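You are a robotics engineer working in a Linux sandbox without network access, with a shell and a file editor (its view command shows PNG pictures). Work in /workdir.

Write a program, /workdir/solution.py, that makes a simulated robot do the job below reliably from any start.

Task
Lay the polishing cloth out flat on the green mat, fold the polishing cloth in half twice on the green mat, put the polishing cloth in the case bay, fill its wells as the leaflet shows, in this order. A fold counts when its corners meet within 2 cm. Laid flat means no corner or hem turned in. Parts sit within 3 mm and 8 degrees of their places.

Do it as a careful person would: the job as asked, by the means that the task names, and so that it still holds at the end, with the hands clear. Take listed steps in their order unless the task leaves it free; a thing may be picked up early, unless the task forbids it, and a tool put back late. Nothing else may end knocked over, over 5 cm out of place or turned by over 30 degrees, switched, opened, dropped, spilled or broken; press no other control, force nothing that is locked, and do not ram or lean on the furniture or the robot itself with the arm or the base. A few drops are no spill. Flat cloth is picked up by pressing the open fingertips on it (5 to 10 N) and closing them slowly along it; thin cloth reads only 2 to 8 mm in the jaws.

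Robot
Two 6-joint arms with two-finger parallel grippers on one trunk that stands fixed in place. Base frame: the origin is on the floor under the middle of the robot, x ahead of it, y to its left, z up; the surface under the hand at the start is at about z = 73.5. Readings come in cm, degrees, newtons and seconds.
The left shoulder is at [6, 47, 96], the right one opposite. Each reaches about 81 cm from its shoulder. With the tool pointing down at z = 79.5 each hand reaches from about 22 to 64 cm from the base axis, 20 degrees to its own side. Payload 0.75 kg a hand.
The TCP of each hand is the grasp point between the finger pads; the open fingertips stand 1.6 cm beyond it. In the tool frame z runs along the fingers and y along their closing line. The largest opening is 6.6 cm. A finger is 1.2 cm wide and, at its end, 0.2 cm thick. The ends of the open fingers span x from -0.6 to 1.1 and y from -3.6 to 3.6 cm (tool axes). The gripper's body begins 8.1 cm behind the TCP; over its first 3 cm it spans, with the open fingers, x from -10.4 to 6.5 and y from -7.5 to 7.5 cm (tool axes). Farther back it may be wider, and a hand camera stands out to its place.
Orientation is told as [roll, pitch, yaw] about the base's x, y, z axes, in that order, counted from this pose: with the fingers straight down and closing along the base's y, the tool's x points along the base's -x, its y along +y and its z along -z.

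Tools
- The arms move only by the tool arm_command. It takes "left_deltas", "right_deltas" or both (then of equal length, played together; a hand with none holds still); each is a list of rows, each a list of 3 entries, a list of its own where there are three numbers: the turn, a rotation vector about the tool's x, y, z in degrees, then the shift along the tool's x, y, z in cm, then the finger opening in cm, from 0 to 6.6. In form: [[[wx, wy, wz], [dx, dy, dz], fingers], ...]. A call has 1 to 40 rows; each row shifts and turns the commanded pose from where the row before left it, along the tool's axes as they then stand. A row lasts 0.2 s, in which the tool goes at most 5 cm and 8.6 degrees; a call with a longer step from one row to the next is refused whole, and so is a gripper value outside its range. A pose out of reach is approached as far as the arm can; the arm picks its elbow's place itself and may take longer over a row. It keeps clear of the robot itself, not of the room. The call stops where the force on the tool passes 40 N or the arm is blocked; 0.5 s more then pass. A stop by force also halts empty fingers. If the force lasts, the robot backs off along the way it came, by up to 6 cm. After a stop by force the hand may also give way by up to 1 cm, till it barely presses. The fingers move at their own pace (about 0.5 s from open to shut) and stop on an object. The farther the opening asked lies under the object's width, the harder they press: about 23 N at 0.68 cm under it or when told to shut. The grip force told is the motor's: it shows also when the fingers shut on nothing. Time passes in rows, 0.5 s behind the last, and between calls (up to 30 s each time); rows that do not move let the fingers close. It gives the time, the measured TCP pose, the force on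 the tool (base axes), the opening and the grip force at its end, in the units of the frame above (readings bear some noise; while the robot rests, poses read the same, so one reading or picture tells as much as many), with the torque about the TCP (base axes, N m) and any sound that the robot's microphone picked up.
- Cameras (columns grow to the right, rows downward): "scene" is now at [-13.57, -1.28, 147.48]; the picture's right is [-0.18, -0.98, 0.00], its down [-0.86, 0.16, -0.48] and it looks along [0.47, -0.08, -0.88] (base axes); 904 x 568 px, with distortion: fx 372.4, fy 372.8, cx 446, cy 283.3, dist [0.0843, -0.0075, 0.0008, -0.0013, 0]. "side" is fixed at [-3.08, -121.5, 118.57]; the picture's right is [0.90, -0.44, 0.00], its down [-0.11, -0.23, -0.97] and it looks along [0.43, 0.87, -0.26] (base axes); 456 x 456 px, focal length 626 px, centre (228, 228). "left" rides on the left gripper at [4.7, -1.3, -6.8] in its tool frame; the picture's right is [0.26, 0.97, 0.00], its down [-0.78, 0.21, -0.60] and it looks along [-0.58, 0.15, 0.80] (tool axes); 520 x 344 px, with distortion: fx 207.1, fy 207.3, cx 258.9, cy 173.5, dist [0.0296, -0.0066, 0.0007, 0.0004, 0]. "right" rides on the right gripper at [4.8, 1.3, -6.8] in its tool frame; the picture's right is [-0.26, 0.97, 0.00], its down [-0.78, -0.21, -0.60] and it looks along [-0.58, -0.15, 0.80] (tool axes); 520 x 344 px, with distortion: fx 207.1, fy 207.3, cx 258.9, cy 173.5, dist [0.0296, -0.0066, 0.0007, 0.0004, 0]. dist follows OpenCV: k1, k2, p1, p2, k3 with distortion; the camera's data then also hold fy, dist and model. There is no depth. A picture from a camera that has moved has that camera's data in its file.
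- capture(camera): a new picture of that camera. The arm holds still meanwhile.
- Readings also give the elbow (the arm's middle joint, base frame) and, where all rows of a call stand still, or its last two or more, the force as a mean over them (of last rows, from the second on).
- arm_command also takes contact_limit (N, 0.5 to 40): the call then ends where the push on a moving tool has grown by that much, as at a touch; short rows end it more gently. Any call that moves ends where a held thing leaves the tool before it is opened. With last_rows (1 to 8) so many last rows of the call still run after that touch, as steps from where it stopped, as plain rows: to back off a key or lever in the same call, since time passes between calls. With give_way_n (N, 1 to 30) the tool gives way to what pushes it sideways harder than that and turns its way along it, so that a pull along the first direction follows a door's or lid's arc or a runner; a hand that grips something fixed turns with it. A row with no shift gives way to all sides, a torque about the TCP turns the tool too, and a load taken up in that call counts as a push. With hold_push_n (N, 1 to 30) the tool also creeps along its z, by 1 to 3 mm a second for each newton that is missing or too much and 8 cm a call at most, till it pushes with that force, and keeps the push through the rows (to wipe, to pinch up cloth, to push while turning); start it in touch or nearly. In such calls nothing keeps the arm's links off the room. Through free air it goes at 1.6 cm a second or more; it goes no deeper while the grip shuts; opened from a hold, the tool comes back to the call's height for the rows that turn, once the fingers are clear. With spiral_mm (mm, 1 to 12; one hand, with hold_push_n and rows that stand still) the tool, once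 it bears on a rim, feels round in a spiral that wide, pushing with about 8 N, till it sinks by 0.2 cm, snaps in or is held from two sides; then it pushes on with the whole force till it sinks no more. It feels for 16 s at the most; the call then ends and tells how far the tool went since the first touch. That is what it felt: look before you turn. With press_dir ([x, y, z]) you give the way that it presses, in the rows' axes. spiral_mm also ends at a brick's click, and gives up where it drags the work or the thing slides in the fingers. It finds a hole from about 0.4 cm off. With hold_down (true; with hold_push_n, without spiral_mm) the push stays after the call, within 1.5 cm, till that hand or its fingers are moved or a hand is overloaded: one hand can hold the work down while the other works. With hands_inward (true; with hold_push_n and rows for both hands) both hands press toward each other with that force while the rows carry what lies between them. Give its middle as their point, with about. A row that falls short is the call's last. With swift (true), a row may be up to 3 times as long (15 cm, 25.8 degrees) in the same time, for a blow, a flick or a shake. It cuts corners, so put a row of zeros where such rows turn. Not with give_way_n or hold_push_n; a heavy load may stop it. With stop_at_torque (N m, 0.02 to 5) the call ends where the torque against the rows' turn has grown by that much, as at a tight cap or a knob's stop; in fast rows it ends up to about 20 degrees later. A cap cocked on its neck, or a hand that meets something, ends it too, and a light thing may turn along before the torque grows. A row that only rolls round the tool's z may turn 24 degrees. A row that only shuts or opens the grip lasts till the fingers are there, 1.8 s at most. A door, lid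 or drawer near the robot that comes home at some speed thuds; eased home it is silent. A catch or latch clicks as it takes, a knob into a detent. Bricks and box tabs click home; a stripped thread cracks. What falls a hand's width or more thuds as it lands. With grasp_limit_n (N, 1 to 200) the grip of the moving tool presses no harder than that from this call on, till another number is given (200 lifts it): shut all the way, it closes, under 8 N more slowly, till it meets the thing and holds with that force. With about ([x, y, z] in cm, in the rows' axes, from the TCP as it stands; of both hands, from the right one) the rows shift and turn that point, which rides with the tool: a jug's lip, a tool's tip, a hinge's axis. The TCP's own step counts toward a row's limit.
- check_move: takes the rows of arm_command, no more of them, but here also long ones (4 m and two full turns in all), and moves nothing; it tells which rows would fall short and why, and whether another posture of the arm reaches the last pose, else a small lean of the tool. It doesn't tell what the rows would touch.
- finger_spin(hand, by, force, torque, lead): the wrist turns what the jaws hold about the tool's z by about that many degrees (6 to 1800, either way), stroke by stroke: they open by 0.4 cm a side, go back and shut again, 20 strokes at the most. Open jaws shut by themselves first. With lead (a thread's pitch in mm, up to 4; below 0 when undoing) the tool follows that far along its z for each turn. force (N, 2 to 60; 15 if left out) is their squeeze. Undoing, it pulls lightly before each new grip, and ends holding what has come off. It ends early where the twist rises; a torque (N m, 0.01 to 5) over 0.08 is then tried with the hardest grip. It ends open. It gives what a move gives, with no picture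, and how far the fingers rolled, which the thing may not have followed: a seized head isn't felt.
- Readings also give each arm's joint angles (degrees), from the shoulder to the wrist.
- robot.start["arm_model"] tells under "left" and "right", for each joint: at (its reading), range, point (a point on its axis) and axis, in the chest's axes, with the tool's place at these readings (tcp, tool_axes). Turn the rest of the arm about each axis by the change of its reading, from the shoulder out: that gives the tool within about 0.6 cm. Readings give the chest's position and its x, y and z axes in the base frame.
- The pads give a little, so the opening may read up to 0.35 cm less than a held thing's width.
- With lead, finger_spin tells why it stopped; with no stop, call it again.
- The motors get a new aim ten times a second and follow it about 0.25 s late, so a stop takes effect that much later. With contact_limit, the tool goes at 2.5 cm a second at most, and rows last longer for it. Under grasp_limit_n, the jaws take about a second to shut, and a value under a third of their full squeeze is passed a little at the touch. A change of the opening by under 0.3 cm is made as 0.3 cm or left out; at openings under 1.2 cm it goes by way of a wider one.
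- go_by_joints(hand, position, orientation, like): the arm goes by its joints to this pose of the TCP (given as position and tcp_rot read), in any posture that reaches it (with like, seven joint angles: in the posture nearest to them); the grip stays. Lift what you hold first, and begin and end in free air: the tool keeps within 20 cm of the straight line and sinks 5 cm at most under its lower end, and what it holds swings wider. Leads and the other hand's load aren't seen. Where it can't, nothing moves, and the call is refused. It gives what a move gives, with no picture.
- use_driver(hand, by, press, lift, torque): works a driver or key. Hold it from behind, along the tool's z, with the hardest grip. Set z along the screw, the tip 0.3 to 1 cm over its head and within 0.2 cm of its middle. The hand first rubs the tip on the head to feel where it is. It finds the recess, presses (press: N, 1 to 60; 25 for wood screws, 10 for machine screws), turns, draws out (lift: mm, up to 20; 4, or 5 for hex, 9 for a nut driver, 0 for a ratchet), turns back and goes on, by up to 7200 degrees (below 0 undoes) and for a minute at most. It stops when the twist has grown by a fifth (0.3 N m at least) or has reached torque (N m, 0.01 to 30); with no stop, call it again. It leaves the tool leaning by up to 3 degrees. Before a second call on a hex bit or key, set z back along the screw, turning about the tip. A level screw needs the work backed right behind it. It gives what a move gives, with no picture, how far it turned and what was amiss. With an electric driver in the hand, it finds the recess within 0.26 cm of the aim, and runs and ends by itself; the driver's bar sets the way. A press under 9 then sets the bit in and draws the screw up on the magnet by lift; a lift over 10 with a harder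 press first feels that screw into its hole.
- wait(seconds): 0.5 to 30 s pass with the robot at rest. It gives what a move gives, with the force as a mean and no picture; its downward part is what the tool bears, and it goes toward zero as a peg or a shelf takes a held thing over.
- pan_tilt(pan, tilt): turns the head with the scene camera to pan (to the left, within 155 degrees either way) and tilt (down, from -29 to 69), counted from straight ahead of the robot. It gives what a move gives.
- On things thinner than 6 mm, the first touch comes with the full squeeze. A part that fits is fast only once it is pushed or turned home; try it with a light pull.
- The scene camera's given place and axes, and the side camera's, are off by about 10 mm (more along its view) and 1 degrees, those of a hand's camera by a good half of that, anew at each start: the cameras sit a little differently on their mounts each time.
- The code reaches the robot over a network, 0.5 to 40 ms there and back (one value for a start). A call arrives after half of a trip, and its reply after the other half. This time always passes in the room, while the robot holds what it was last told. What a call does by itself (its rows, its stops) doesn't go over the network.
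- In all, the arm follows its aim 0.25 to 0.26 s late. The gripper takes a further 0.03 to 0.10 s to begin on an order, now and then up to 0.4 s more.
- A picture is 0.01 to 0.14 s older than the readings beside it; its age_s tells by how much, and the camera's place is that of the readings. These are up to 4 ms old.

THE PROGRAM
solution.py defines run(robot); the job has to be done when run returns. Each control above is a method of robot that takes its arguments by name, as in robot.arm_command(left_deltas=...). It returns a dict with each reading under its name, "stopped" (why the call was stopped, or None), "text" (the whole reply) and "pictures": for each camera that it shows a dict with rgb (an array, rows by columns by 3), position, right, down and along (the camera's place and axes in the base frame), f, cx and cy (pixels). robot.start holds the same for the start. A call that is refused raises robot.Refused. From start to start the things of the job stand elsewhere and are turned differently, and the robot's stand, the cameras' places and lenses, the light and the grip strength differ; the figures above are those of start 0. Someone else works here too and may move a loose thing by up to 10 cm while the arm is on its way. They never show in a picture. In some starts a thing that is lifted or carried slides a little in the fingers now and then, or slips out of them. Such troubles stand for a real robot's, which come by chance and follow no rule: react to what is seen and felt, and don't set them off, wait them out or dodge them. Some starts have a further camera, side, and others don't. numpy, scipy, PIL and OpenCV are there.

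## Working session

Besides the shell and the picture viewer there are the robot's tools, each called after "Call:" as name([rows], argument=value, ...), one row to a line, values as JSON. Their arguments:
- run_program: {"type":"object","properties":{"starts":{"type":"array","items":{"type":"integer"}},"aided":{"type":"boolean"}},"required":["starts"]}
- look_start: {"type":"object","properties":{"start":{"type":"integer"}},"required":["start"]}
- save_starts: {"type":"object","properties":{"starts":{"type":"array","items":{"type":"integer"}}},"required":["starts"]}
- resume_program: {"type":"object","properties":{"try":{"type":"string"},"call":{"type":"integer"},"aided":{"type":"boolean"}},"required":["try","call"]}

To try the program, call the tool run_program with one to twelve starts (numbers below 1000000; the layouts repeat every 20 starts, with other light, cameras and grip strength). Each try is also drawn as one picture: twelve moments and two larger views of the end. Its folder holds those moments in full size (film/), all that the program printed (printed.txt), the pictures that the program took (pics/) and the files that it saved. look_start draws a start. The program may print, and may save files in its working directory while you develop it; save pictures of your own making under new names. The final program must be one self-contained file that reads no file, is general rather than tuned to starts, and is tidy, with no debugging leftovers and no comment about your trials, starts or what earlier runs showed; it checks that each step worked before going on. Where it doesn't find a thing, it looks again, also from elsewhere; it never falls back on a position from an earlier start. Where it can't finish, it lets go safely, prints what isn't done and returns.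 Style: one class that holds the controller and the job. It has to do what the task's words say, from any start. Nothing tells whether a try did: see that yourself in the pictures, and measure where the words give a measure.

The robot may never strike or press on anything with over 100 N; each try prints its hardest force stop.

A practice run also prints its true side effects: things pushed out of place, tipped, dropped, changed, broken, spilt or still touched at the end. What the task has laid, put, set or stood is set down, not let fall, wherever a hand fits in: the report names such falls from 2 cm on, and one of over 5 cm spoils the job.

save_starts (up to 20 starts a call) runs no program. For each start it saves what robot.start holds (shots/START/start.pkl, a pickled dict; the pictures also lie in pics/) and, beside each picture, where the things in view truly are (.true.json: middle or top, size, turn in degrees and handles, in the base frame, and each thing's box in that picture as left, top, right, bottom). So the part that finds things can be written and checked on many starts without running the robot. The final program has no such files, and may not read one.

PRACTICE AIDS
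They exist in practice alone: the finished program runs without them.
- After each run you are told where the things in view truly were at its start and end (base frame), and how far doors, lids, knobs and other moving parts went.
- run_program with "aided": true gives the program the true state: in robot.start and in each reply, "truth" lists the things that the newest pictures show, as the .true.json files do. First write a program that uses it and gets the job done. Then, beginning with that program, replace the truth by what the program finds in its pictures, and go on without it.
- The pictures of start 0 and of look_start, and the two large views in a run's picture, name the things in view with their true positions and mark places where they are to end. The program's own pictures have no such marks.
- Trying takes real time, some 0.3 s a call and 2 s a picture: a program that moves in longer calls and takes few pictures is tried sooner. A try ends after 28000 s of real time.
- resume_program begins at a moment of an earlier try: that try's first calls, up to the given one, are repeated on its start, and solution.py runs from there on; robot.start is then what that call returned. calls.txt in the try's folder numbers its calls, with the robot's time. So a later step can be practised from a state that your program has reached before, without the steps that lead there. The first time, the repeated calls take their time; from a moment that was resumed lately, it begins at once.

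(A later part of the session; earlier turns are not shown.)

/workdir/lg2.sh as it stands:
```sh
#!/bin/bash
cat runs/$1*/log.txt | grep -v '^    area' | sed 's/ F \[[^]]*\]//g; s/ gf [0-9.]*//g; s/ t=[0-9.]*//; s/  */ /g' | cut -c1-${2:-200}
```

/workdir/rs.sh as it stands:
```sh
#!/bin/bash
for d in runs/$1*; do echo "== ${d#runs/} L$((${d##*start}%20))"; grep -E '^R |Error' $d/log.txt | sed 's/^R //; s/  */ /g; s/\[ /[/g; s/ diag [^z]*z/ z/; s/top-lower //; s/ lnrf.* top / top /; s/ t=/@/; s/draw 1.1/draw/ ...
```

Call:
run_program(starts=[500,501,503,505,507,509,510,512,513,514,515,517], aided=true)

```text
start 500: the program ran to its end; ended at 293 s after 251 calls; force stops 0; side effects: none; picture: runs/102_start500/film.png
truly, at the start (base frame, cm): polishing cloth middle [51.6, 38.3, 74.9], its own corners [[55.9, 45.3, 72.0], [48.5, 39.8, 73.6], [42.4, 30.1, 73.6], [62.6, 35.7, 73.6]], 27% lying open; green mat top [51.0, 6.0, 73.7], turned -90.0 degrees; case bay top [56.5, -25.0, 73.9], turned -90.0 degrees; lens spray middle [32.7, -27.9, 77.9], turned 76.0 degrees; dust blower middle [41.3, -27.1, 77.9], turned -83.0 degrees; swab tube middle [33.2, -17.2, 77.3], turned -169.0 degrees; dusting brush middle [42.0, -33.3, 77.1], turned -109.0 degrees; grease pot middle [41.3, -20.6, 75.3], turned 159.0 degrees; colour filter middle [36.6, -38.0, 75.1], turned -121.0 degrees; colour filter middle [49.3, -49.5, 75.1], turned 172.0 degrees; optics care case middle [56.5, -30.0, 74.7], turned -90.0 degrees; narrow copper plate middle [37.0, -49.5, 74.9], turned -90.0 degrees; wide copper plate middle [37.0, -54.5, 74.9], turned -90.0 degrees
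truly, at the end (base frame, cm): polishing cloth middle [55.1, -26.9, 74.5], its own corners [[60.2, -18.3, 74.4], [59.7, -18.7, 74.2], [60.1, -18.3, 74.0], [61.7, -20.0, 74.4]], 25% lying open; green mat top [51.0, 6.0, 73.7], turned -90.0 degrees; case bay top [56.5, -25.0, 73.9], turned -90.0 degrees; lens spray middle [32.7, -27.9, 77.9], turned 76.0 degrees; dust blower middle [41.3, -27.1, 77.9], turned -83.0 degrees; swab tube middle [33.2, -17.2, 77.3], turned -169.0 degrees; dusting brush middle [42.0, -33.3, 77.1], turned -109.0 degrees; grease pot middle [41.3, -20.6, 75.3], turned 159.0 degrees; colour filter middle [36.6, -38.0, 75.1], turned -121.0 degrees; colour filter middle [49.3, -49.5, 75.1], turned 172.0 degrees; narrow copper plate middle [37.0, -49.5, 74.9], turned -90.0 degrees; wide copper plate middle [37.0, -54.5, 74.9], turned -90.0 degrees; plate rest middle [37.0, -58.5, 74.1], turned 0.0 degrees; wide copper plate middle [37.0, -61.3, 74.9], turned -90.0 degrees; narrow copper plate middle [37.0, -66.7, 74.9], turned -90.0 degrees; lower cell frame middle [47.0, -60.0, 74.1], turned -90.0 degrees

start 501: the program ran to its end; ended at 657 s after 504 calls; force stops 2, the hardest at 40 N; side effects: none; picture: runs/102_start501/film.png
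truly, at the start (base frame, cm): polishing cloth middle [57.3, 41.9, 75.0], its own corners [[62.3, 47.9, 74.1], [54.1, 44.9, 73.6], [45.7, 33.3, 74.2], [68.7, 41.2, 73.6]], 32% lying open; green mat top [51.0, 16.0, 73.7], turned -90.0 degrees; case bay top [56.5, -15.0, 73.9], turned -90.0 degrees; lens spray middle [42.1, -30.5, 77.9], turned -99.0 degrees; dust blower middle [40.8, -15.4, 77.9], turned -153.0 degrees; swab tube middle [33.8, -9.8, 77.3], turned 54.0 degrees; dusting brush middle [32.0, -18.3, 77.1], turned -76.0 degrees; grease pot middle [38.0, -21.5, 75.3], turned -94.0 degrees; colour filter middle [40.7, -8.1, 75.1], turned 174.0 degrees; colour filter middle [35.4, -27.6, 75.1], turned -119.0 degrees; optics care case middle [56.5, -20.0, 74.7], turned -90.0 degrees; narrow copper plate middle [37.0, -39.5, 74.9], turned -90.0 degrees; wide copper plate middle [37.0, -44.5, 74.9], turned -90.0 degrees
truly, at the end (base frame, cm): polishing cloth middle [45.2, 17.7, 74.5], its own corners [[46.1, 28.4, 74.0], [44.7, 26.9, 73.8], [44.2, 26.2, 73.8], [44.4, 27.7, 74.3]], 26% lying open; green mat top [51.0, 16.0, 73.7], turned -90.0 degrees; case bay top [56.5, -15.0, 73.9], turned -90.0 degrees; lens spray middle [42.1, -30.5, 77.9], turned -99.0 degrees; dust blower middle [40.8, -15.4, 77.9], turned -153.0 degrees; swab tube middle [33.8, -9.8, 77.3], turned 54.0 degrees; dusting brush middle [32.0, -18.3, 77.1], turned -76.0 degrees; grease pot middle [38.0, -21.5, 75.3], turned -94.0 degrees; colour filter middle [40.7, -8.1, 75.1], turned 174.0 degrees; colour filter middle [35.4, -27.6, 75.1], turned -119.0 degrees; wide copper plate middle [37.0, -44.5, 74.9], turned -90.0 degrees; wide copper plate middle [37.0, -51.3, 74.9], turned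 -90.0 degrees; narrow copper plate middle [37.0, -39.5, 74.9], turned -90.0 degrees; plate rest middle [37.0, -48.5, 74.1], turned 0.0 degrees; narrow copper plate middle [37.0, -56.7, 74.9], turned -90.0 degrees; lower cell frame middle [47.0, -50.0, 74.1], turned -90.0 degrees

start 503: the program ran to its end; ended at 649 s after 521 calls; force stops 2, the hardest at 40 N; side effects: none; picture: runs/102_start503/film.png
truly, at the start (base frame, cm): polishing cloth middle [47.6, 26.3, 75.3], its own corners [[50.8, 33.7, 75.0], [44.9, 27.6, 73.6], [42.4, 13.7, 74.6], [55.5, 28.4, 73.6]], 23% lying open; green mat top [46.0, 6.0, 73.7], turned -90.0 degrees; case bay top [51.5, -25.0, 73.9], turned -90.0 degrees; lens spray middle [34.1, -27.6, 77.9], turned -39.0 degrees; dust blower middle [36.2, -18.2, 77.9], turned -57.0 degrees; swab tube middle [36.8, -34.3, 77.3], turned -85.0 degrees; dusting brush middle [32.0, -42.7, 77.1], turned -41.0 degrees; grease pot middle [41.4, -48.8, 75.3], turned -94.0 degrees; colour filter middle [26.9, -31.6, 75.1], turned -22.0 degrees; colour filter middle [27.8, -20.5, 75.1], turned -107.0 degrees; optics care case middle [51.5, -30.0, 74.7], turned -90.0 degrees; narrow copper plate middle [32.0, -49.5, 74.9], turned -90.0 degrees; wide copper plate middle [32.0, -54.5, 74.9], turned -90.0 degrees; plate rest middle [32.0, -58.5, 74.1], turned 0.0 degrees
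truly, at the end (base frame, cm): polishing cloth middle [43.5, 6.3, 74.0], its own corners [[28.4, -8.0, 74.1], [30.0, 21.8, 73.8], [56.0, 20.5, 74.1], [56.5, -8.3, 73.8]], 93% lying open; green mat top [46.0, 6.0, 73.7], turned -90.0 degrees; case bay top [51.5, -25.0, 73.9], turned -90.0 degrees; lens spray middle [34.1, -27.6, 77.9], turned -39.0 degrees; dust blower middle [36.2, -18.2, 77.9], turned -57.0 degrees; swab tube middle [36.8, -34.3, 77.3], turned -85.0 degrees; dusting brush middle [32.0, -42.7, 77.1], turned -41.0 degrees; grease pot middle [41.4, -48.8, 75.3], turned -94.0 degrees; colour filter middle [26.9, -31.6, 75.1], turned -22.0 degrees; colour filter middle [27.8, -20.5, 75.1], turned -107.0 degrees; narrow copper plate middle [32.0, -49.5, 74.9], turned -90.0 degrees; wide copper plate middle [32.0, -54.5, 74.9], turned -90.0 degrees; plate rest middle [32.0, -58.5, 74.1], turned 0.0 degrees; wide copper plate middle [32.0, -61.3, 74.9], turned -90.0 degrees; narrow copper plate middle [32.0, -66.7, 74.9], turned -90.0 degrees; lower cell frame middle [42.0, -60.0, 74.1], turned -90.0 degrees

start 505: the program ran to its end; ended at 634 s after 464 calls; force stops 0; side effects: none; picture: runs/102_start505/film.png
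truly, at the start (base frame, cm): polishing cloth middle [56.5, 47.8, 74.9], its own corners [[56.3, 56.7, 71.7], [51.7, 49.4, 73.6], [50.8, 36.8, 73.6], [62.8, 47.9, 73.6]], 28% lying open; green mat top [56.0, 16.0, 73.7], turned -90.0 degrees; case bay top [61.5, -15.0, 73.9], turned -90.0 degrees; lens spray middle [44.5, -11.1, 77.9], turned 142.0 degrees; dust blower middle [38.8, -13.1, 77.9], turned -10.0 degrees; swab tube middle [43.3, -22.1, 77.3], turned 38.0 degrees; dusting brush middle [48.4, -39.2, 77.1], turned 141.0 degrees; grease pot middle [37.8, -19.6, 75.3], turned -93.0 degrees; colour filter middle [46.4, -27.6, 75.1], turned 33.0 degrees; colour filter middle [37.2, -29.1, 75.1], turned -14.0 degrees
truly, at the end (base frame, cm): polishing cloth middle [46.9, 18.1, 75.2], its own corners [[46.3, 10.3, 74.3], [47.5, 17.0, 74.4], [52.1, 34.2, 76.5], [48.7, 23.9, 75.4]], 30% lying open; green mat top [56.0, 16.0, 73.7], turned -90.0 degrees; case bay top [61.5, -15.0, 73.9], turned -90.0 degrees; lens spray middle [44.5, -11.1, 77.9], turned 142.0 degrees; dust blower middle [38.8, -13.1, 77.9], turned -10.0 degrees; swab tube middle [43.3, -22.1, 77.3], turned 38.0 degrees; dusting brush middle [48.4, -39.2, 77.1], turned 141.0 degrees; grease pot middle [37.8, -19.6, 75.3], turned -93.0 degrees; colour filter middle [46.4, -27.6, 75.1], turned 33.0 degrees; colour filter middle [37.2, -29.1, 75.1], turned -14.0 degrees; wide copper plate middle [42.0, -44.5, 74.9], turned -90.0 degrees; wide copper plate middle [42.0, -51.3, 74.9], turned -90.0 degrees; narrow copper plate middle [42.0, -39.5, 74.9], turned -90.0 degrees; plate rest middle [42.0, -48.5, 74.1], turned 0.0 degrees; narrow copper plate middle [42.0, -56.7, 74.9], turned -90.0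 degrees; lower cell frame middle [52.0, -50.0, 74.1], turned -90.0 degrees

start 507: the program ran to its end; ended at 641 s after 491 calls; force stops 1, the hardest at 40 N; side effects: none; picture: runs/102_start507/film.png
truly, at the start (base frame, cm): polishing cloth middle [44.8, 22.6, 75.2], its own corners [[48.9, 28.4, 74.7], [41.8, 24.7, 73.6], [36.3, 14.6, 73.8], [55.6, 21.6, 73.6]], 25% lying open; green mat top [51.0, -4.0, 73.7], turned -90.0 degrees; case bay top [56.5, -35.0, 73.9], turned -90.0 degrees; lens spray middle [33.5, -46.0, 77.9], turned -143.0 degrees; dust blower middle [41.6, -35.1, 77.9], turned -109.0 degrees; swab tube middle [30.6, -26.1, 77.3], turned -20.0 degrees; dusting brush middle [32.9, -50.8, 77.1], turned 14.0 degrees; grease pot middle [36.7, -27.6, 75.3], turned 53.0 degrees; colour filter middle [40.0, -41.1, 75.1], turned -78.0 degrees; colour filter middle [34.5, -39.5, 75.1], turned -114.0 degrees; optics care case middle [56.5, -40.0, 74.7], turned -90.0 degrees; narrow copper plate middle [37.0, -59.5, 74.9], turned -90.0 degrees; wide copper plate middle [37.0, -64.5, 74.9], turned -90.0 degrees; plate rest middle [37.0, -68.5, 74.1], turned 0.0 degrees
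truly, at the end (base frame, cm): polishing cloth middle [47.0, -6.5, 74.0], its own corners [[63.3, -20.0, 73.8], [58.5, 9.0, 73.8], [31.0, 7.0, 74.6], [34.0, -21.6, 73.8]], 93% lying open; green mat top [51.0, -4.0, 73.7], turned -90.0 degrees; case bay top [56.5, -35.0, 73.9], turned -90.0 degrees; lens spray middle [33.5, -46.0, 77.9], turned -143.0 degrees; dust blower middle [41.6, -35.1, 77.9], turned -109.0 degrees; swab tube middle [30.6, -26.1, 77.3], turned -20.0 degrees; dusting brush middle [32.9, -50.8, 77.1], turned 14.0 degrees; grease pot middle [36.7, -27.6, 75.3], turned 53.0 degrees; colour filter middle [40.0, -41.1, 75.1], turned -78.0 degrees; colour filter middle [34.5, -39.5, 75.1], turned -114.0 degrees; narrow copper plate middle [37.0, -59.5, 74.9], turned -90.0 degrees; wide copper plate middle [37.0, -64.5, 74.9], turned -90.0 degrees; plate rest middle [37.0, -68.5, 74.1], turned 0.0 degrees; wide copper plate middle [37.0, -71.3, 74.9], turned -90.0 degrees; narrow copper plate middle [37.0, -76.7, 74.9], turned -90.0 degrees; lower cell frame middle [47.0, -70.0, 74.1], turned -90.0 degrees

start 509: the program ran to its end; ended at 635 s after 464 calls; force stops 3, the hardest at 40 N; side effects: none; picture: runs/102_start509/film.png
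truly, at the start (base frame, cm): polishing cloth middle [46.9, 38.5, 74.6], its own corners [[44.4, 47.0, 64.6], [43.6, 41.1, 73.6], [36.6, 28.2, 73.6], [57.8, 37.0, 73.6]], 31% lying open; green mat top [46.0, 6.0, 73.7], turned -90.0 degrees; case bay top [51.5, -25.0, 73.9], turned -90.0 degrees; lens spray middle [29.2, -36.9, 77.9], turned -79.0 degrees; dust blower middle [36.1, -15.1, 77.9], turned 148.0 degrees; swab tube middle [37.0, -43.7, 77.3], turned -107.0 degrees; dusting brush middle [29.4, -15.5, 77.1], turned -39.0 degrees; grease pot middle [34.1, -27.8, 75.3], turned -68.0 degrees; colour filter middle [29.7, -42.1, 75.1], turned 100.0 degrees; colour filter middle [31.7, -21.4, 75.1], turned 43.0 degrees; optics care case middle [51.5, -30.0, 74.7], turned -90.0 degrees; narrow copper plate middle [32.0, -49.5, 74.9], turned -90.0 degrees
truly, at the end (base frame, cm): polishing cloth middle [44.7, 8.3, 73.9], its own corners [[30.1, -5.1, 75.0], [59.3, -6.9, 74.0], [59.7, 22.8, 74.2], [30.9, 22.9, 75.2]], 98% lying open; green mat top [46.0, 6.0, 73.7], turned -90.0 degrees; case bay top [51.5, -25.0, 73.9], turned -90.0 degrees; lens spray middle [29.2, -36.9, 77.9], turned -79.0 degrees; dust blower middle [36.1, -15.1, 77.9], turned 148.0 degrees; swab tube middle [37.0, -43.7, 77.3], turned -107.0 degrees; dusting brush middle [29.4, -15.5, 77.1], turned -39.0 degrees; grease pot middle [34.1, -27.8, 75.3], turned -68.0 degrees; colour filter middle [29.7, -42.1, 75.1], turned 100.0 degrees; colour filter middle [31.7, -21.4, 75.1], turned 43.0 degrees; narrow copper plate middle [32.0, -49.5, 74.9], turned -90.0 degrees; wide copper plate middle [32.0, -54.5, 74.9], turned -90.0 degrees; plate rest middle [32.0, -58.5, 74.1], turned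 0.0 degrees; wide copper plate middle [32.0, -61.3, 74.9], turned -90.0 degrees; narrow copper plate middle [32.0, -66.7, 74.9], turned -90.0 degrees; lower cell frame middle [42.0, -60.0, 74.1], turned -90.0 degrees

start 510: the program ran to its end; ended at 669 s after 517 calls; force stops 0; side effects: none; picture: runs/102_start510/film.png
truly, at the start (base frame, cm): polishing cloth middle [52.9, 33.4, 75.2], its own corners [[55.7, 40.6, 74.0], [49.8, 33.8, 73.6], [48.8, 22.7, 73.8], [61.7, 35.8, 73.6]], 23% lying open; green mat top [46.0, 11.0, 73.7], turned -90.0 degrees; case bay top [51.5, -20.0, 73.9], turned -90.0 degrees; lens spray middle [38.0, -10.2, 77.9], turned 1.0 degrees; dust blower middle [35.4, -16.2, 77.9], turned -94.0 degrees; swab tube middle [35.5, -36.8, 77.3], turned -8.0 degrees; dusting brush middle [28.3, -29.5, 77.1], turned -26.0 degrees; grease pot middle [29.6, -22.3, 75.3], turned -70.0 degrees; colour filter middle [34.4, -31.9, 75.1], turned 98.0 degrees; colour filter middle [28.8, -14.8, 75.1], turned 86.0 degrees; optics care case middle [51.5, -25.0, 74.7], turned -90.0 degrees; narrow copper plate middle [32.0, -44.5, 74.9], turned -90.0 degrees; wide copper plate middle [32.0, -49.5, 74.9], turned -90.0 degrees; leaflet middle [77.5, -18.4, 86.8], turned -88.0 degrees; plate rest middle [32.0, -53.5, 74.1], turned 0.0 degrees
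truly, at the end (base frame, cm): polishing cloth middle [42.2, 9.0, 75.5], its own corners [[47.8, 5.5, 74.8], [34.6, -1.4, 73.8], [37.2, -1.1, 73.8], [45.1, 15.6, 74.2]], 25% lying open; green mat top [46.0, 11.0, 73.7], turned -90.0 degrees; case bay top [51.5, -20.0, 73.9], turned -90.0 degrees; lens spray middle [38.0, -10.2, 77.9], turned 1.0 degrees; dust blower middle [35.4, -16.2, 77.9], turned -94.0 degrees; swab tube middle [35.5, -36.8, 77.3], turned -8.0 degrees; dusting brush middle [28.3, -29.5, 77.1], turned -26.0 degrees; grease pot middle [29.6, -22.3, 75.3], turned -70.0 degrees; colour filter middle [34.4, -31.9, 75.1], turned 98.0 degrees; colour filter middle [28.8, -14.8, 75.1], turned 86.0 degrees; narrow copper plate middle [32.0, -44.5, 74.9], turned -90.0 degrees; wide copper plate middle [32.0, -49.5, 74.9], turned -90.0 degrees; wide copper plate middle [32.0, -56.3, 74.9], turned -90.0 degrees; plate rest middle [32.0, -53.5, 74.1], turned 0.0 degrees; narrow copper plate middle [32.0, -61.7, 74.9], turned -90.0 degrees; lower cell frame middle [42.0, -55.0, 74.1], turned -90.0 degrees

start 512: the program ran to its end; ended at 809 s after 644 calls; force stops 2, the hardest at 40 N; side effects: none; picture: runs/102_start512/film.png
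truly, at the start (base frame, cm): polishing cloth middle [50.8, 38.5, 75.1], its own corners [[52.9, 45.4, 74.0], [47.3, 40.0, 73.6], [49.0, 25.8, 73.8], [61.3, 42.4, 73.6]], 27% lying open; green mat top [51.0, 11.0, 73.7], turned -90.0 degrees; case bay top [56.5, -20.0, 73.9], turned -90.0 degrees; lens spray middle [41.3, -34.6, 77.9], turned -125.0 degrees; dust blower middle [42.2, -19.9, 77.9], turned -95.0 degrees; swab tube middle [50.9, -43.9, 77.3], turned -162.0 degrees; dusting brush middle [41.7, -12.5, 77.1], turned -78.0 degrees; grease pot middle [33.4, -24.6, 75.3], turned 11.0 degrees; colour filter middle [34.7, -33.0, 75.1], turned -140.0 degrees; colour filter middle [34.5, -16.0, 75.1], turned 169.0 degrees; optics care case middle [56.5, -25.0, 74.7], turned -90.0 degrees; narrow copper plate middle [37.0, -44.5, 74.9], turned -90.0 degrees; wide copper plate middle [37.0, -49.5, 74.9], turned -90.0 degrees; plate rest middle [37.0, -53.5, 74.1], turned 0.0 degrees; wide copper plate middle [37.0, -56.3, 74.9], turned -90.0 degrees; lower cell frame middle [47.0, -55.0, 74.1], turned -90.0 degrees
truly, at the end (base frame, cm): polishing cloth middle [40.7, 7.5, 74.0], its own corners [[47.6, 22.3, 75.0], [45.6, -4.8, 75.0], [47.1, -7.8, 74.4], [47.7, 21.6, 73.8]], 52% lying open; green mat top [51.0, 11.0, 73.7], turned -90.0 degrees; case bay top [56.5, -20.0, 73.9], turned -90.0 degrees; lens spray middle [41.3, -34.6, 77.9], turned -125.0 degrees; dust blower middle [42.2, -19.9, 77.9], turned -95.0 degrees; swab tube middle [50.9, -43.9, 77.3], turned -162.0 degrees; dusting brush middle [41.7, -12.5, 77.1], turned -78.0 degrees; grease pot middle [33.4, -24.6, 75.3], turned 11.0 degrees; colour filter middle [34.7, -33.0, 75.1], turned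 -140.0 degrees; colour filter middle [34.5, -16.0, 75.1], turned 169.0 degrees; wide copper plate middle [37.0, -49.5, 74.9], turned -90.0 degrees; narrow copper plate middle [37.0, -44.5, 74.9], turned -90.0 degrees; wide copper plate middle [37.0, -56.3, 74.9], turned -90.0 degrees; plate rest middle [37.0, -53.5, 74.1], turned 0.0 degrees; narrow copper plate middle [37.0, -61.7, 74.9], turned -90.0 degrees; lower cell frame middle [47.0, -55.0, 74.1], turned -90.0 degrees

start 513: the program ran to its end; ended at 665 s after 527 calls; force stops 0; side effects: none; picture: runs/102_start513/film.png
truly, at the start (base frame, cm): polishing cloth middle [50.3, 35.8, 75.2], its own corners [[53.8, 40.3, 74.3], [46.8, 37.6, 73.6], [42.0, 27.9, 73.8], [62.1, 34.9, 73.6]], 27% lying open; green mat top [51.0, 11.0, 73.7], turned -90.0 degrees; case bay top [56.5, -20.0, 73.9], turned -90.0 degrees; lens spray middle [37.1, -23.0, 77.9], turned 18.0 degrees; dust blower middle [42.6, -17.0, 77.9], turned 162.0 degrees; swab tube middle [53.9, -43.8, 77.3], turned -106.0 degrees; dusting brush middle [34.7, -36.2, 77.1], turned 60.0 degrees; grease pot middle [32.2, -12.0, 75.3], turned -5.0 degrees; colour filter middle [40.2, -37.9, 75.1], turned -55.0 degrees; colour filter middle [41.6, -10.9, 75.1], turned -88.0 degrees; optics care case middle [56.5, -25.0, 74.7], turned -90.0 degrees; narrow copper plate middle [37.0, -44.5, 74.9], turned -90.0 degrees; wide copper plate middle [37.0, -49.5, 74.9], turned -90.0 degrees
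truly, at the end (base frame, cm): polishing cloth middle [37.5, 11.6, 73.3], its own corners [[53.9, -0.2, 74.5], [25.9, -2.6, 73.1], [27.5, 21.8, 65.3], [47.7, 28.3, 74.5]], 82% lying open; green mat top [51.0, 11.0, 73.7], turned -90.0 degrees; case bay top [56.5, -20.0, 73.9], turned -90.0 degrees; lens spray middle [37.1, -23.0, 77.9], turned 18.0 degrees; dust blower middle [42.6, -17.0, 77.9], turned 162.0 degrees; swab tube middle [53.9, -43.8, 77.3], turned -106.0 degrees; dusting brush middle [34.7, -36.2, 77.1], turned 60.0 degrees; grease pot middle [32.2, -12.0, 75.3], turned -5.0 degrees; colour filter middle [40.2, -37.9, 75.1], turned -55.0 degrees; colour filter middle [41.6, -10.9, 75.1], turned -88.0 degrees; narrow copper plate middle [37.0, -44.5, 74.9], turned -90.0 degrees; wide copper plate middle [37.0, -49.5, 74.9], turned -90.0 degrees; wide copper plate middle [37.0, -56.3, 74.9], turned -90.0 degrees; plate rest middle [37.0, -53.5, 74.1], turned 0.0 degrees; narrow copper plate middle [37.0, -61.7, 74.9], turned -90.0 degrees; lower cell frame middle [47.0, -55.0, 74.1], turned -90.0 degrees

start 514: the program ran to its end; ended at 699 s after 568 calls; force stops 0; side effects: none; picture: runs/102_start514/film.png
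truly, at the start (base frame, cm): polishing cloth middle [50.5, 41.1, 75.2], its own corners [[55.3, 47.3, 74.3], [47.7, 43.9, 73.6], [41.7, 31.7, 73.8], [60.2, 39.8, 73.6]], 26% lying open; green mat top [46.0, 16.0, 73.7], turned -90.0 degrees; case bay top [51.5, -15.0, 73.9], turned -90.0 degrees; lens spray middle [36.8, -15.5, 77.9], turned 145.0 degrees; dust blower middle [30.0, -13.3, 77.9], turned 38.0 degrees; swab tube middle [35.0, -6.5, 77.3], turned -136.0 degrees; dusting brush middle [35.0, -24.1, 77.1], turned -80.0 degrees; grease pot middle [29.6, -20.7, 75.3], turned 160.0 degrees; colour filter middle [29.1, -28.4, 75.1], turned -61.0 degrees; colour filter middle [36.7, -32.0, 75.1], turned 147.0 degrees; optics care case middle [51.5, -20.0, 74.7], turned -90.0 degrees; narrow copper plate middle [32.0, -39.5, 74.9], turned -90.0 degrees
truly, at the end (base frame, cm): polishing cloth middle [50.0, -16.1, 74.4], its own corners [[54.9, -7.4, 74.4], [55.2, -8.1, 74.2], [55.7, -7.9, 74.0], [54.6, -7.4, 74.5]], 26% lying open; green mat top [46.0, 16.0, 73.7], turned -90.0 degrees; case bay top [52.0, -15.4, 73.9], turned -90.0 degrees; lens spray middle [59.4, -27.6, 78.3], turned 152.0 degrees; dust blower middle [59.3, -32.5, 78.3], turned 20.0 degrees; swab tube middle [54.0, -27.5, 77.7], turned -177.0 degrees; dusting brush middle [53.9, -32.6, 77.5], turned -101.0 degrees; grease pot middle [49.5, -30.0, 75.7], turned 124.0 degrees; colour filter middle [44.9, -27.6, 75.5], turned -71.0 degrees; colour filter middle [44.9, -32.6, 75.5], turned 142.0 degrees; wide copper plate middle [32.0, -44.5, 74.9], turned -90.0 degrees; wide copper plate middle [32.0, -51.3, 74.9], turned -90.0 degrees; narrow copper plate middle [32.0, -39.5, 74.9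], turned -90.0 degrees; plate rest middle [32.0, -48.5, 74.1], turned 0.0 degrees; narrow copper plate middle [32.0, -56.7, 74.9], turned -90.0 degrees; lower cell frame middle [42.0, -50.0, 74.1], turned -90.0 degrees

start 515: the program ran to its end; ended at 659 s after 506 calls; force stops 2, the hardest at 40 N; side effects: none; picture: runs/102_start515/film.png
truly, at the start (base frame, cm): polishing cloth middle [54.4, 39.2, 75.1], its own corners [[57.9, 45.9, 74.3], [50.6, 40.5, 73.6], [47.6, 28.7, 73.8], [65.3, 40.9, 73.6]], 27% lying open; green mat top [51.0, 11.0, 73.7], turned -90.0 degrees; case bay top [56.5, -20.0, 73.9], turned -90.0 degrees; lens spray middle [41.5, -31.5, 77.9], turned 147.0 degrees; dust blower middle [34.7, -10.4, 77.9], turned 165.0 degrees; swab tube middle [37.0, -36.6, 77.3], turned 117.0 degrees; dusting brush middle [35.9, -29.3, 77.1], turned -44.0 degrees; grease pot middle [40.2, -17.7, 75.3], turned 22.0 degrees; colour filter middle [45.0, -45.2, 75.1], turned 88.0 degrees; colour filter middle [31.7, -20.9, 75.1], turned -53.0 degrees; optics care case middle [56.5, -25.0, 74.7], turned -90.0 degrees; narrow copper plate middle [37.0, -44.5, 74.9], turned -90.0 degrees; wide copper plate middle [37.0, -49.5, 74.9], turned -90.0 degrees
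truly, at the end (base frame, cm): polishing cloth middle [42.0, 9.3, 75.4], its own corners [[39.8, 8.4, 73.8], [45.4, 19.3, 73.8], [40.9, 17.4, 74.5], [45.1, 12.8, 76.0]], 25% lying open; green mat top [51.0, 11.0, 73.7], turned -90.0 degrees; case bay top [56.5, -20.0, 73.9], turned -90.0 degrees; lens spray middle [41.5, -31.5, 77.9], turned 147.0 degrees; dust blower middle [34.7, -10.4, 77.9], turned 165.0 degrees; swab tube middle [37.0, -36.6, 77.3], turned 117.0 degrees; dusting brush middle [35.9, -29.3, 77.1], turned -44.0 degrees; grease pot middle [40.2, -17.7, 75.3], turned 22.0 degrees; colour filter middle [45.0, -45.2, 75.1], turned 88.0 degrees; colour filter middle [31.7, -20.9, 75.1], turned -53.0 degrees; wide copper plate middle [37.0, -49.5, 74.9], turned -90.0 degrees; narrow copper plate middle [37.0, -44.5, 74.9], turned -90.0 degrees; wide copper plate middle [37.0, -56.3, 74.9], turned -90.0 degrees; plate rest middle [37.0, -53.5, 74.1], turned 0.0 degrees; narrow copper plate middle [37.0, -61.7, 74.9], turned -90.0 degrees; lower cell frame middle [47.0, -55.0, 74.1], turned -90.0 degrees

start 517: the program ran to its end; ended at 633 s after 474 calls; force stops 1, the hardest at 40 N; side effects: none; picture: runs/102_start517/film.png
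truly, at the start (base frame, cm): polishing cloth middle [44.2, 39.7, 74.5], its own corners [[40.0, 45.7, 63.8], [41.1, 39.7, 73.6], [39.2, 27.4, 73.6], [52.0, 40.5, 73.6]], 22% lying open; green mat top [46.0, 6.0, 73.7], turned -90.0 degrees; case bay top [51.5, -25.0, 73.9], turned -90.0 degrees; lens spray middle [26.7, -16.2, 77.9], turned -145.0 degrees; dust blower middle [31.6, -36.1, 77.9], turned 172.0 degrees; swab tube middle [31.1, -28.8, 77.3], turned 33.0 degrees; dusting brush middle [38.8, -39.2, 77.1], turned -89.0 degrees; grease pot middle [33.9, -17.9, 75.3], turned -84.0 degrees; colour filter middle [27.8, -42.2, 75.1], turned -81.0 degrees; colour filter middle [36.7, -24.0, 75.1], turned -114.0 degrees; optics care case middle [51.5, -30.0, 74.7], turned -90.0 degrees; narrow copper plate middle [32.0, -49.5, 74.9], turned -90.0 degrees; leaflet middle [76.1, -25.0, 86.8], turned -89.0 degrees; wide copper plate middle [32.0, -54.5, 74.9], turned -90.0 degrees
truly, at the end (base frame, cm): polishing cloth middle [46.9, 6.4, 74.0], its own corners [[61.7, -8.0, 74.9], [32.7, -7.3, 74.8], [33.0, 21.8, 74.2], [57.0, 17.7, 73.8]], 90% lying open; green mat top [46.0, 6.0, 73.7], turned -90.0 degrees; case bay top [51.5, -25.0, 73.9], turned -90.0 degrees; lens spray middle [26.7, -16.2, 77.9], turned -145.0 degrees; dust blower middle [31.6, -36.1, 77.9], turned 172.0 degrees; swab tube middle [31.1, -28.8, 77.3], turned 33.0 degrees; dusting brush middle [38.8, -39.2, 77.1], turned -89.0 degrees; grease pot middle [33.9, -17.9, 75.3], turned -84.0 degrees; colour filter middle [27.8, -42.2, 75.1], turned -81.0 degrees; colour filter middle [36.7, -24.0, 75.1], turned -114.0 degrees; narrow copper plate middle [32.0, -49.5, 74.9], turned -90.0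 degrees; wide copper plate middle [32.0, -54.5, 74.9], turned -90.0 degrees; plate rest middle [32.0, -58.5, 74.1], turned 0.0 degrees; wide copper plate middle [32.0, -61.3, 74.9], turned -90.0 degrees; narrow copper plate middle [32.0, -66.7, 74.9], turned -90.0 degrees; lower cell frame middle [42.0, -60.0, 74.1], turned -90.0 degrees
```

```bash
cd /workdir; ./rs.sh 102 130
```

```text
== 102_start500 L0
draw; A@92; pull; pull; flat True a856 top 0.6 over -1.4 #4; fold_once True a441 [15. 30.1]@180; fold1 left [0.1 0.2 0.2] right [0.3 -0.6 0.7] hem [-3.4 0.1 0.3] sides [15. 30.1] #5
fold_again True a228 [15.4 15.5]@232
square along [0.1 -0.4 0.1 0.2] out [0.5 -0.2 -0.2 -0.2] z [0.5 0.3 0.1 0.7] SPREAD 0.88 #6
stow_cloth True None@286
bay False [4.3 6.4] z [0.5 0.3 0.1 0.5] SPREAD 2.39
bay end [4.3 6.4] z [0.5 0.3 0.1 0.5] SPREAD 2.39
stops: force 0 left 0 short 0
== 102_start501 L1
draw; A@93; pull; pull; B@192; pull; pull; pull; draw; B@337; A@387; pull; draw; A@501; pull; pull; flat True a864 top 1.0 over 0.0 #16; fold_once True a445 [15.4 30.4]@600; fold1 left [0. 0.5 0.1] right [-0.3 0.1 0.3] hem [-3.6 -2.4 0.3] sides [15.4 30.4] #17
 if s.robot.clock>s.LIMIT and len(s.done)<2: raise RuntimeError('time')
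RuntimeError: time
stops: force 2 left 0 short 0
== 102_start503 L3
draw; A@95; B@141; pull; flat True a876 top 1.0 over -1.2 #4; fold_once True a443 [15. 30.6]@202; fold1 left [0.8 0.4 0.2] right [-0.2 -0.7 0.1] hem [-3.8 0.2 0.5] sides [15. 30.6] #5
fold_again True a215 [15.2 15.2]@257
square along [-0.1 -0.4 0.3 0.2] out [0.2 -0.2 -0.2 0.1] z [1.3 0.2 0.3 1.2] SPREAD 1.24 #6
unfold; B@330; A@386; B@430; A@483; B@526; pull; pull; pull; A@642;  if s.robot.clock>s.LIMIT and len(s.done)<2: raise RuntimeError('time')
RuntimeError: time
stops: force 2 left 0 short 0
== 102_start505 L5
draw; A@109; draw; A@189; draw; A@272; B@327; draw; draw; A-fail@440; draw; A@554; draw; A-fail@596; draw;  if s.robot.clock>s.LIMIT and len(s.done)<2: raise RuntimeError('time')
RuntimeError: time
stops: force 0 left 2 short 0
== 102_start507 L7
draw; A@90; pull; flat True a867 top 1.2 over -0.6 #3; fold_once True a443 [15. 30.3]@154; fold1 left [0. 0.5 0.4] right [0.1 -0.2 0.5] hem [-3.6 -0.9 0.3] sides [15. 30.3] #4
fold_again True a206 [14.9 15.2]@208
square along [1.5 0.3 -3.2 1.4] out [0.1 -0.1 1.3 -1.3] z [0.4 0.2 0.1 0.8] SPREAD 5.35 #5
unfold; A@292; B@333; A@373; pull; B@444; draw; A@535; pull; B@611; pull;  if s.robot.clock>s.LIMIT and len(s.done)<2: raise RuntimeError('time')
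RuntimeError: time
stops: force 1 left 0 short 0
== 102_start509 L9
draw; A-fail@73; draw; A-fail@164; draw; A-fail@220; draw; A@298; B-fail@309; A-fail@318; draw; B@411; A@490; B@554; A@600; pull;  if s.robot.clock>s.LIMIT and len(s.done)<2: raise RuntimeError('time')
RuntimeError: time
stops: force 3 left 0 short 0
== 102_start510 L10
draw; A@94; pull; pull; flat True a855 top 1.8 over -2.1 #4; fold_once False a796 [29. 30.]@180; fold1 left [-28.8 1.2 0. ] right [-25.3 0.9 0.1] hem [-0.1 0.7 0.2] sides [29. 30.] #5
pull; pull; flat True a858 top 1.5 over -1.1 #8; fold_once False a787 [28.5 30.1]@259; fold1 left [-28.1 0.7 0. ] right [-25.3 0.4 0.1] hem [2.9 1. 0.2] sides [28.5 30.1] #9
pull; pull; pull; B@381; pull; pull; flat True a877 top 0.9 over -2.7 #16; fold_once True a453 [15.5 30.5]@470; fold1 left [0.1 0.3 0.2] right [0.2 0.1 0.8] hem [-0. -2.1 0.5] sides [15.5 30.5] #17
fold_again True a240 [16.1 17.4]@526
square along [2. -1.2 -0.9 0.1] out [0.3 -0.4 -0.6 0.8] z [0.4 0.2 0.1 0.2] SPREAD 3.26 #18
unfold; A-fail@568; draw; A-fail@645;  if s.robot.clock>s.LIMIT and len(s.done)<2: raise RuntimeError('time')
RuntimeError: time
stops: force 0 left 2 short 0
== 102_start512 L12
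draw; A@97; pull; flat True a865 top 1.2 over -0.6 #3; fold_once True a444 [15.2 30.4]@160; fold1 left [0. 0.6 0.3] right [0.3 0. 0.4] hem [-3.6 -1.8 0.3] sides [15.2 30.4] #4
fold_again True a239 [15.7 16. ]@213
square along [0.5 -0.2 -0.1 -0.2] out [0.3 -0.6 -0.3 0.6] z [0.5 0.3 0.1 0.7] SPREAD 1.27 #5
stow_cloth False a239 [15.7 16. ]@220
bay False [-11.5 45.2] z [0.3 0.1 -0.1 0.5] SPREAD 1.27
stow_cloth False a239 [15.7 16. ]@228
bay False [-11.5 45.3] z [0.3 0.1 -0.1 0.5] SPREAD 1.27
stow_cloth False a239 [15.7 16. ]@236
bay False [-11.4 45.3] z [0.3 0.1 -0.1 0.5] SPREAD 1.27
unfold; A-fail@305; A@396; B@457; A@501; B@542; pull; pull; draw; A@679; B@722; pull; pull; flat True a850 top 1.7 over -0.4 #24;  if s.robot.clock>s.LIMIT and len(s.done)<2: raise RuntimeError('time')
RuntimeError: time
stops: force 2 left 1 short 0
== 102_start513 L13
draw; A@92; pull; pull; pull; B@228; pull; A@298; pull; flat True a878 top 0.6 over 0.8 #9; fold_once False a803 [28. 30.1]@355; fold1 left [-27.4 -0.9 0.4] right [25.7 0.6 0. ] hem [-3.7 -0.2 0.2] sides [28. 30.1] #10
pull; B@422; A@466; pull; pull; flat True a858 top 1.7 over -1.0 #16; fold_once False a280 [18.1 24.2]@566; fold1 left [-5.7 -2.6 1.6] right [0.9 0. 0.2] hem [-9.2 6.1 1.7] sides [18.1 24.2] #17
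A@607; B@656;  if s.robot.clock>s.LIMIT and len(s.done)<2: raise RuntimeError('time')
RuntimeError: time
stops: force 0 left 2 short 0
== 102_start514 L14
draw; A@94; pull; pull; pull; flat True a851 top 1.5 over -0.6 #5; fold_once True a440 [15. 30.5]@224; fold1 left [0. 0.2 0.2] right [0.1 -0.4 0.6] hem [-3.6 -2.2 0.3] sides [15. 30.5] #6
fold_again True a225 [15.2 15.6]@278
square along [-0. -0. 0.6 -0.6] out [0.2 -0.4 -0.4 0.5] z [0.4 0.3 0.1 0.5] SPREAD 1.54 #7
stow_cloth True None@310
bay True [3.6 7.8] z [0.5 0.3 0.1 0.5] SPREAD 1.36
part dust blower True 98s true foot (73.9, 0) seen [0.1 -0.1] 0.71
part lens spray True 54s true foot (73.9, 0) seen [0.1 -0.1] 0.69
part dusting brush True 51s true foot (73.9, 0) seen [0.5 -0.1] 0.47
part swab tube True 45s true foot (73.9, 0) seen [0.1 0.1] 0.70
part grease pot True 55s true foot (73.9, 0) seen [-3.2 -3.3] 0.36
part green filter True 40s true foot (73.9, 0) seen [1.3 -0.7] 0.73
part red filter True 40s true foot (73.9, 0) seen [1.3 -0.6] 0.74
bay end [3.6 7.9] z [0.5 0.3 0.1 0.6] SPREAD 1.31
stops: force 0 left 0 short 0
== 102_start515 L15
draw; A@95; pull; pull; flat True a856 top 1.1 over -1.1 #4; fold_once False a813 [28.9 30.7]@187; fold1 left [-24.9 0.2 0. ] right [28.4 -0.1 0.7] hem [-2.5 3. 0.3] sides [28.9 30.7] #5
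pull; pull; B@278; pull; A@350; B@391; A@441; pull; pull; pull; B@576; draw; A-fail@619; draw;  if s.robot.clock>s.LIMIT and len(s.done)<2: raise RuntimeError('time')
RuntimeError: time
stops: force 2 left 0 short 0
== 102_start517 L17
draw; B@89; A@129; B-fail@163; A-fail@198; draw; draw; B@371; draw; A@460; pull; flat True a855 top 1.5 over -2.4 #11; fold_once False a808 [29.8 30.1]@521; fold1 left [-24.6 4.7 0.5] right [28.3 -2.8 0.2] hem [0.9 0.7 0.7] sides [29.8 30.1] #12
pull; A@600; pull;  if s.robot.clock>s.LIMIT and len(s.done)<2: raise RuntimeError('time')
RuntimeError: time
stops: force 1 left 0 short 0
```

```bash
cd /workdir && for s in 500 501 503 507 510 512 513 514 515 517; do echo == $s; grep -A9 "^R flat True" runs/102_start$s/log.txt | grep -E "down off|pinch|edge|STOP|miss" | sed 's/ t=[0-9.]*//; s/array//g; s/  */ /g; s/ gf [0-9.]*//g' | cut -c1-250 | grep -v miss; done
```

```text
== 500
[117] edge 29.52
[118] edge 29.45
[127] down off [([-0.18, -0.14, 0.07]), ([-0.18, -0.02, -0.04])] | l at [-2.4 13.6 0.2] lag [-0. 0.6 -1.3] yaw -102 lean 1 F [-7.5, 4.4, 16.7] op 4.66 | r at [ -1.9 -13.2 0.1] lag [-0.2 -0.1 -1.2] yaw 78 lean 4 F [-15.7, -14.4, 14.6] op 4.81
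[130] pinch | l at [-2.7 13.7 1.7] lag [ 0.5 -0. 1. ] yaw -102 lean 1 F [6.5, -4.3, -5.5] op 0.26 | r at [ -2.1 -13.2 1.3] lag [0.4 0. 1.4] yaw 78 lean 3 F [14.0, 14.4, -4.9] op 0.22
== 501
[436] edge 29.68
[446] down off [([-0.22, -0.13, 0.1 ]), ([ 0.19, -0. , 0.12])] | l at [-2. 15.4 0.2] lag [ 0.2 0.2 -1.2] yaw -108 lean 1 F [-14.7, 5.3, 18.0] op 4.67 | r at [ -3.7 -11.1 0.4] lag [-0.2 -0.2 -1.7] yaw 71 lean 27 F [-12.3, -14.2, 13.2] op 4.81
[449] pinch | l at [-2. 15.2 2.2] lag [0.3 0.3 0.5] yaw -108 lean 1 F [10.5, -4.9, -5.2] op 0.25 | r at [ -4.1 -11.2 1.7] lag [0.2 0.2 1.2] yaw 72 lean 25 F [13.8, 14.9, -6.5] op 0.27
== 503
[134] edge 29.53
[135] edge 29.77
[144] down off [([ 0.08, -0.05, 0.09]), ([-0.04, -0.09, 0.12])] | l at [-2. 13.3 0.2] lag [ 0. 0.8 -1.2] yaw -103 lean 1 F [-5.0, 2.8, 13.1] op 4.82 | r at [ -2. -13.7 0.2] lag [-0.6 0.2 -1.3] yaw 77 lean 0 F [-11.5, -11.9, 15.2] op 4.74
[147] pinch | l at [-2.7 13.3 1.8] lag [0.6 0. 0.9] yaw -103 lean 1 F [0.2, -1.1, -4.8] op 0.24 | r at [ -2.3 -14.1 1.3] lag [0.3 0.4 1.4] yaw 77 lean 2 F [-0.1, 0.8, -4.8] op 0.29
== 507
[93] edge 29.64
[94] edge 28.93
[104] down off [([ 0.06, -0.07, 0.14]), ([0.03, 0.19, 0.07])] | l at [-0.9 16.2 0.2] lag [-0.1 0.2 -1.3] yaw -104 lean 1 F [-16.0, 12.9, 13.9] op 4.62 | r at [ -1.3 -10.7 0.2] lag [-0.3 -0.2 -1.6] yaw 76 lean 1 F [-10.0, -7.2, 17.0] op 4.79
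[107] pinch | l at [-1.6 16.1 1.3] lag [0.6 0.2 1.4] yaw -105 lean 2 F [4.8, -3.4, -5.8] op 0.26 | r at [ -2. -11.1 1.4] lag [0.7 0.2 1.3] yaw 76 lean 2 F [-0.6, 0.2, -4.6] op 0.26
== 510
[118] edge 29.51
[119] edge 29.59
[128] down off [([-0.01, -0.01, 0.05]), ([ 0.01, 0.12, -0.02])] | l at [-0.3 14.7 0.2] lag [ 0.2 0.4 -0.6] yaw -103 lean 0 F [-11.8, 5.9, 12.8] op 4.84 | r at [ -0.2 -12.1 0.2] lag [-0.1 -0.1 -0.9] yaw 77 lean 8 F [-12.1, -13.5, 12.0] op 4.75
 [130] STOP stopped in row 5 (left hand): the held thing left the tool; the commanded pose is now the measured one
[132] pinch | l at [-0.4 14.7 2.1] lag [ 0.1 -0. 0.6] yaw -103 lean 1 F [8.1, -4.5, -5.1] op 0.0 | r at [ -0.4 -12.5 1.5] lag [0.2 0.3 1.3] yaw 77 lean 7 F [4.2, 4.1, -5.4] op 0.22
[188] edge 29.31
[199] down off [([ 0.13, -0.2 , 0.07]), ([ 0.16, 0.12, -0.08])] | l at [ 2.6 14.8 0.2] lag [-0.4 0.5 -1.3] yaw -103 lean 1 F [-6.3, 3.0, 15.7] op 4.84 | r at [ 2.8 -11.5 0.2] lag [-0.1 -0.4 -1.9] yaw 77 lean 16 F [-12.0, -11.8, 12.5] op 4.73
[202] pinch | l at [ 2. 15.1 1.7] lag [ 0.5 -0. 1. ] yaw -103 lean 1 F [-0.4, -0.2, -6.4] op 0.0 | r at [ 2.7 -12. 1.8] lag [-0.1 0.4 1. ] yaw 77 lean 16 F [15.2, 14.6, -5.1] op 0.27
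[362] edge 29.71
[363] edge 29.51
[373] down off [([ 0.23, -0.06, 0.12]), ([ 0.09, -0.04, -0.19])] | l at [-0.3 13.7 0.2] lag [-0.3 0.4 -1.2] yaw -100 lean 1 F [-7.5, 3.4, 14.1] op 4.79 | r at [ 0.8 -13.4 -0. ] lag [-0.5 0. -1.9] yaw 80 lean 8 F [-14.7, -18.0, 15.2] op 4.79
[376] pinch | l at [-0.8 13.9 2. ] lag [ 0.3 -0.1 0.7] yaw -100 lean 1 F [2.8, -1.5, -6.0] op 0.22 | r at [ 0.2 -13.4 1.8] lag [0.4 0.1 1. ] yaw 80 lean 7 F [14.2, 16.3, -5.4] op 0.27
== 512
[94] edge 29.55
[104] down off [([-0.14, -0.01, 0.06]), ([ 0.13, -0.06, 0.24])] | l at [-2.7 14.8 0.2] lag [ 0.2 0.2 -1. ] yaw -104 lean 0 F [-11.8, 6.0, 14.5] op 4.72 | r at [ -3. -11.8 0.5] lag [-0.4 0. -1.5] yaw 75 lean 14 F [-14.5, -15.1, 13.8] op 4.78
[107] pinch | l at [-3. 14.5 2. ] lag [0.4 0.3 0.7] yaw -104 lean 1 F [10.6, -5.3, -5.3] op 0.26 | r at [ -3.3 -11.9 1.6] lag [0.2 0.1 1.2] yaw 76 lean 13 F [17.2, 17.2, -5.2] op 0.25
[621] edge 29.88
[622] edge 30.04
[631] down off [([-0.04, 0.01, 0.02]), ([0.07, 0.22, 0.23])] | l at [-2.6 11.6 0.1] lag [-0.3 -0.2 -1.2] yaw -105 lean 0 F [-12.9, 8.2, 15.9] op 4.75 | r at [ -3.6 -13.8 0.4] lag [-0.3 -0.3 -1.8] yaw 74 lean 9 F [-8.0, -9.1, 14.6] op 4.78
[634] pinch | l at [-2.5 11.5 2.1] lag [-0. 0.2 0.6] yaw -105 lean 0 F [11.3, -6.7, -5.2] op 0.29 | r at [ -4.1 -14.4 1.6] lag [0.4 0.4 1.2] yaw 75 lean 7 F [5.8, 6.5, -4.1] op 0.26
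== 513
[270] edge 29.61
[271] edge 29.51
[280] down off [([-0.11, 0.03, 0.03]), ([-0.1 , -0.22, -0.01])] | l at [-4.2 13.7 0.1] lag [-0.1 0.4 -0.8] yaw -104 lean 0 F [-8.6, 6.2, 14.8] op 4.73 | r at [ -4.5 -13.7 0.2] lag [ 0. 0.1 -0.8] yaw 76 lean 8 F [-13.4, -16.3, 12.7] op 4.77
 [282] STOP stopped in row 4 (left hand): the held thing left the tool; the commanded pose is now the measured one
[283] pinch | l at [-4.4 13.7 1.7] lag [-0. -0. -0.] yaw -104 lean 1 F [-3.0, 1.2, 0.3] op 0.0 | r at [ -5. -13.8 1.1] lag [0. 0. 0.] yaw 76 lean 7 F [1.2, 3.1, -0.8] op 0.26
[427] edge 29.12
[428] edge 29.24
[437] down off [([ 0.06, -0.11, 0.07]), ([ 0.12, 0.05, -0.06])] | l at [-2.2 13.6 0.2] lag [-0.1 0.3 -1. ] yaw -104 lean 0 F [-9.7, 4.8, 12.5] op 4.8 | r at [ -2.6 -13.2 0.1] lag [-0.4 -0.2 -1.8] yaw 76 lean 12 F [-14.4, -15.4, 15.7] op 4.73
[440] pinch | l at [-2.4 13.8 1.9] lag [ 0.1 -0.1 0.8] yaw -104 lean 1 F [7.0, -3.6, -6.2] op 0.26 | r at [ -3. -13.4 1.5] lag [0.3 0.2 1.3] yaw 76 lean 11 F [6.8, 6.2, -5.4] op 0.2
 [447] STOP stopped in row 1 (right hand): the held thing left the tool; the commanded pose is now the measured one
== 514
[144] edge 29.38
[154] down off [([-0.2 , 0.02, 0.07]), ([ 0.01, 0.08, -0.23])] | l at [ 0.1 16.1 0.2] lag [-0. 0.4 -1. ] yaw -105 lean 1 F [-10.9, 4.3, 16.1] op 4.73 | r at [ -0.6 -10.3 0.1] lag [ 0.2 -0.5 -1.3] yaw 75 lean 28 F [-12.1, -15.8, 12.1] op 4.79
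[157] pinch | l at [ 0.1 15.9 2.1] lag [0.2 0.1 0.6] yaw -104 lean 1 F [5.8, -2.5, -6.0] op 0.25 | r at [ -0.8 -10.7 1.6] lag [0.2 0.4 1.3] yaw 75 lean 27 F [11.2, 14.1, -5.6] op 0.23
== 515
[124] edge 28.85
[135] down off [([-0.09, 0.08, 0.11]), ([ 0.17, -0.08, 0.03])] | l at [-2.2 15.5 0.2] lag [ 0. 0.1 -1. ] yaw -104 lean 0 F [-11.7, 7.2, 16.6] op 4.76 | r at [ -2.4 -10.8 0.3] lag [-0.5 -0.1 -1.1] yaw 77 lean 18 F [-13.6, -14.4, 12.1] op 4.84
[138] pinch | l at [-2.6 15.4 1.4] lag [ 0.5 -0. 1.3] yaw -104 lean 2 F [1.6, -0.6, -5.6] op 0.2 | r at [ -3.1 -11.1 0.9] lag [0.6 0.3 1.9] yaw 77 lean 16 F [0.7, -0.4, -6.1] op 0.0
== 517
[371] edge 28.83
[372] edge 29.77
[381] down off [([-0.11, 0.06, 0.09]), ([-0.2 , -0.02, 0.03])] | l at [ 0.9 14. 0.2] lag [-0. -0.2 -1.2] yaw -104 lean 0 F [-12.5, 10.2, 17.7] op 4.79 | r at [ -0.4 -12.9 0.1] lag [ 0. 0. -1.] yaw 76 lean 1 F [-10.5, -11.8, 11.3] op 4.76
[384] pinch | l at [ 0.7 13.9 1.9] lag [0.3 0. 0.8] yaw -104 lean 1 F [7.1, -7.0, -6.1] op 0.19 | r at [ -0.3 -13.3 1.7] lag [0.1 0.4 1. ] yaw 75 lean 1 F [15.1, 15.7, -5.0] op 0.0
```

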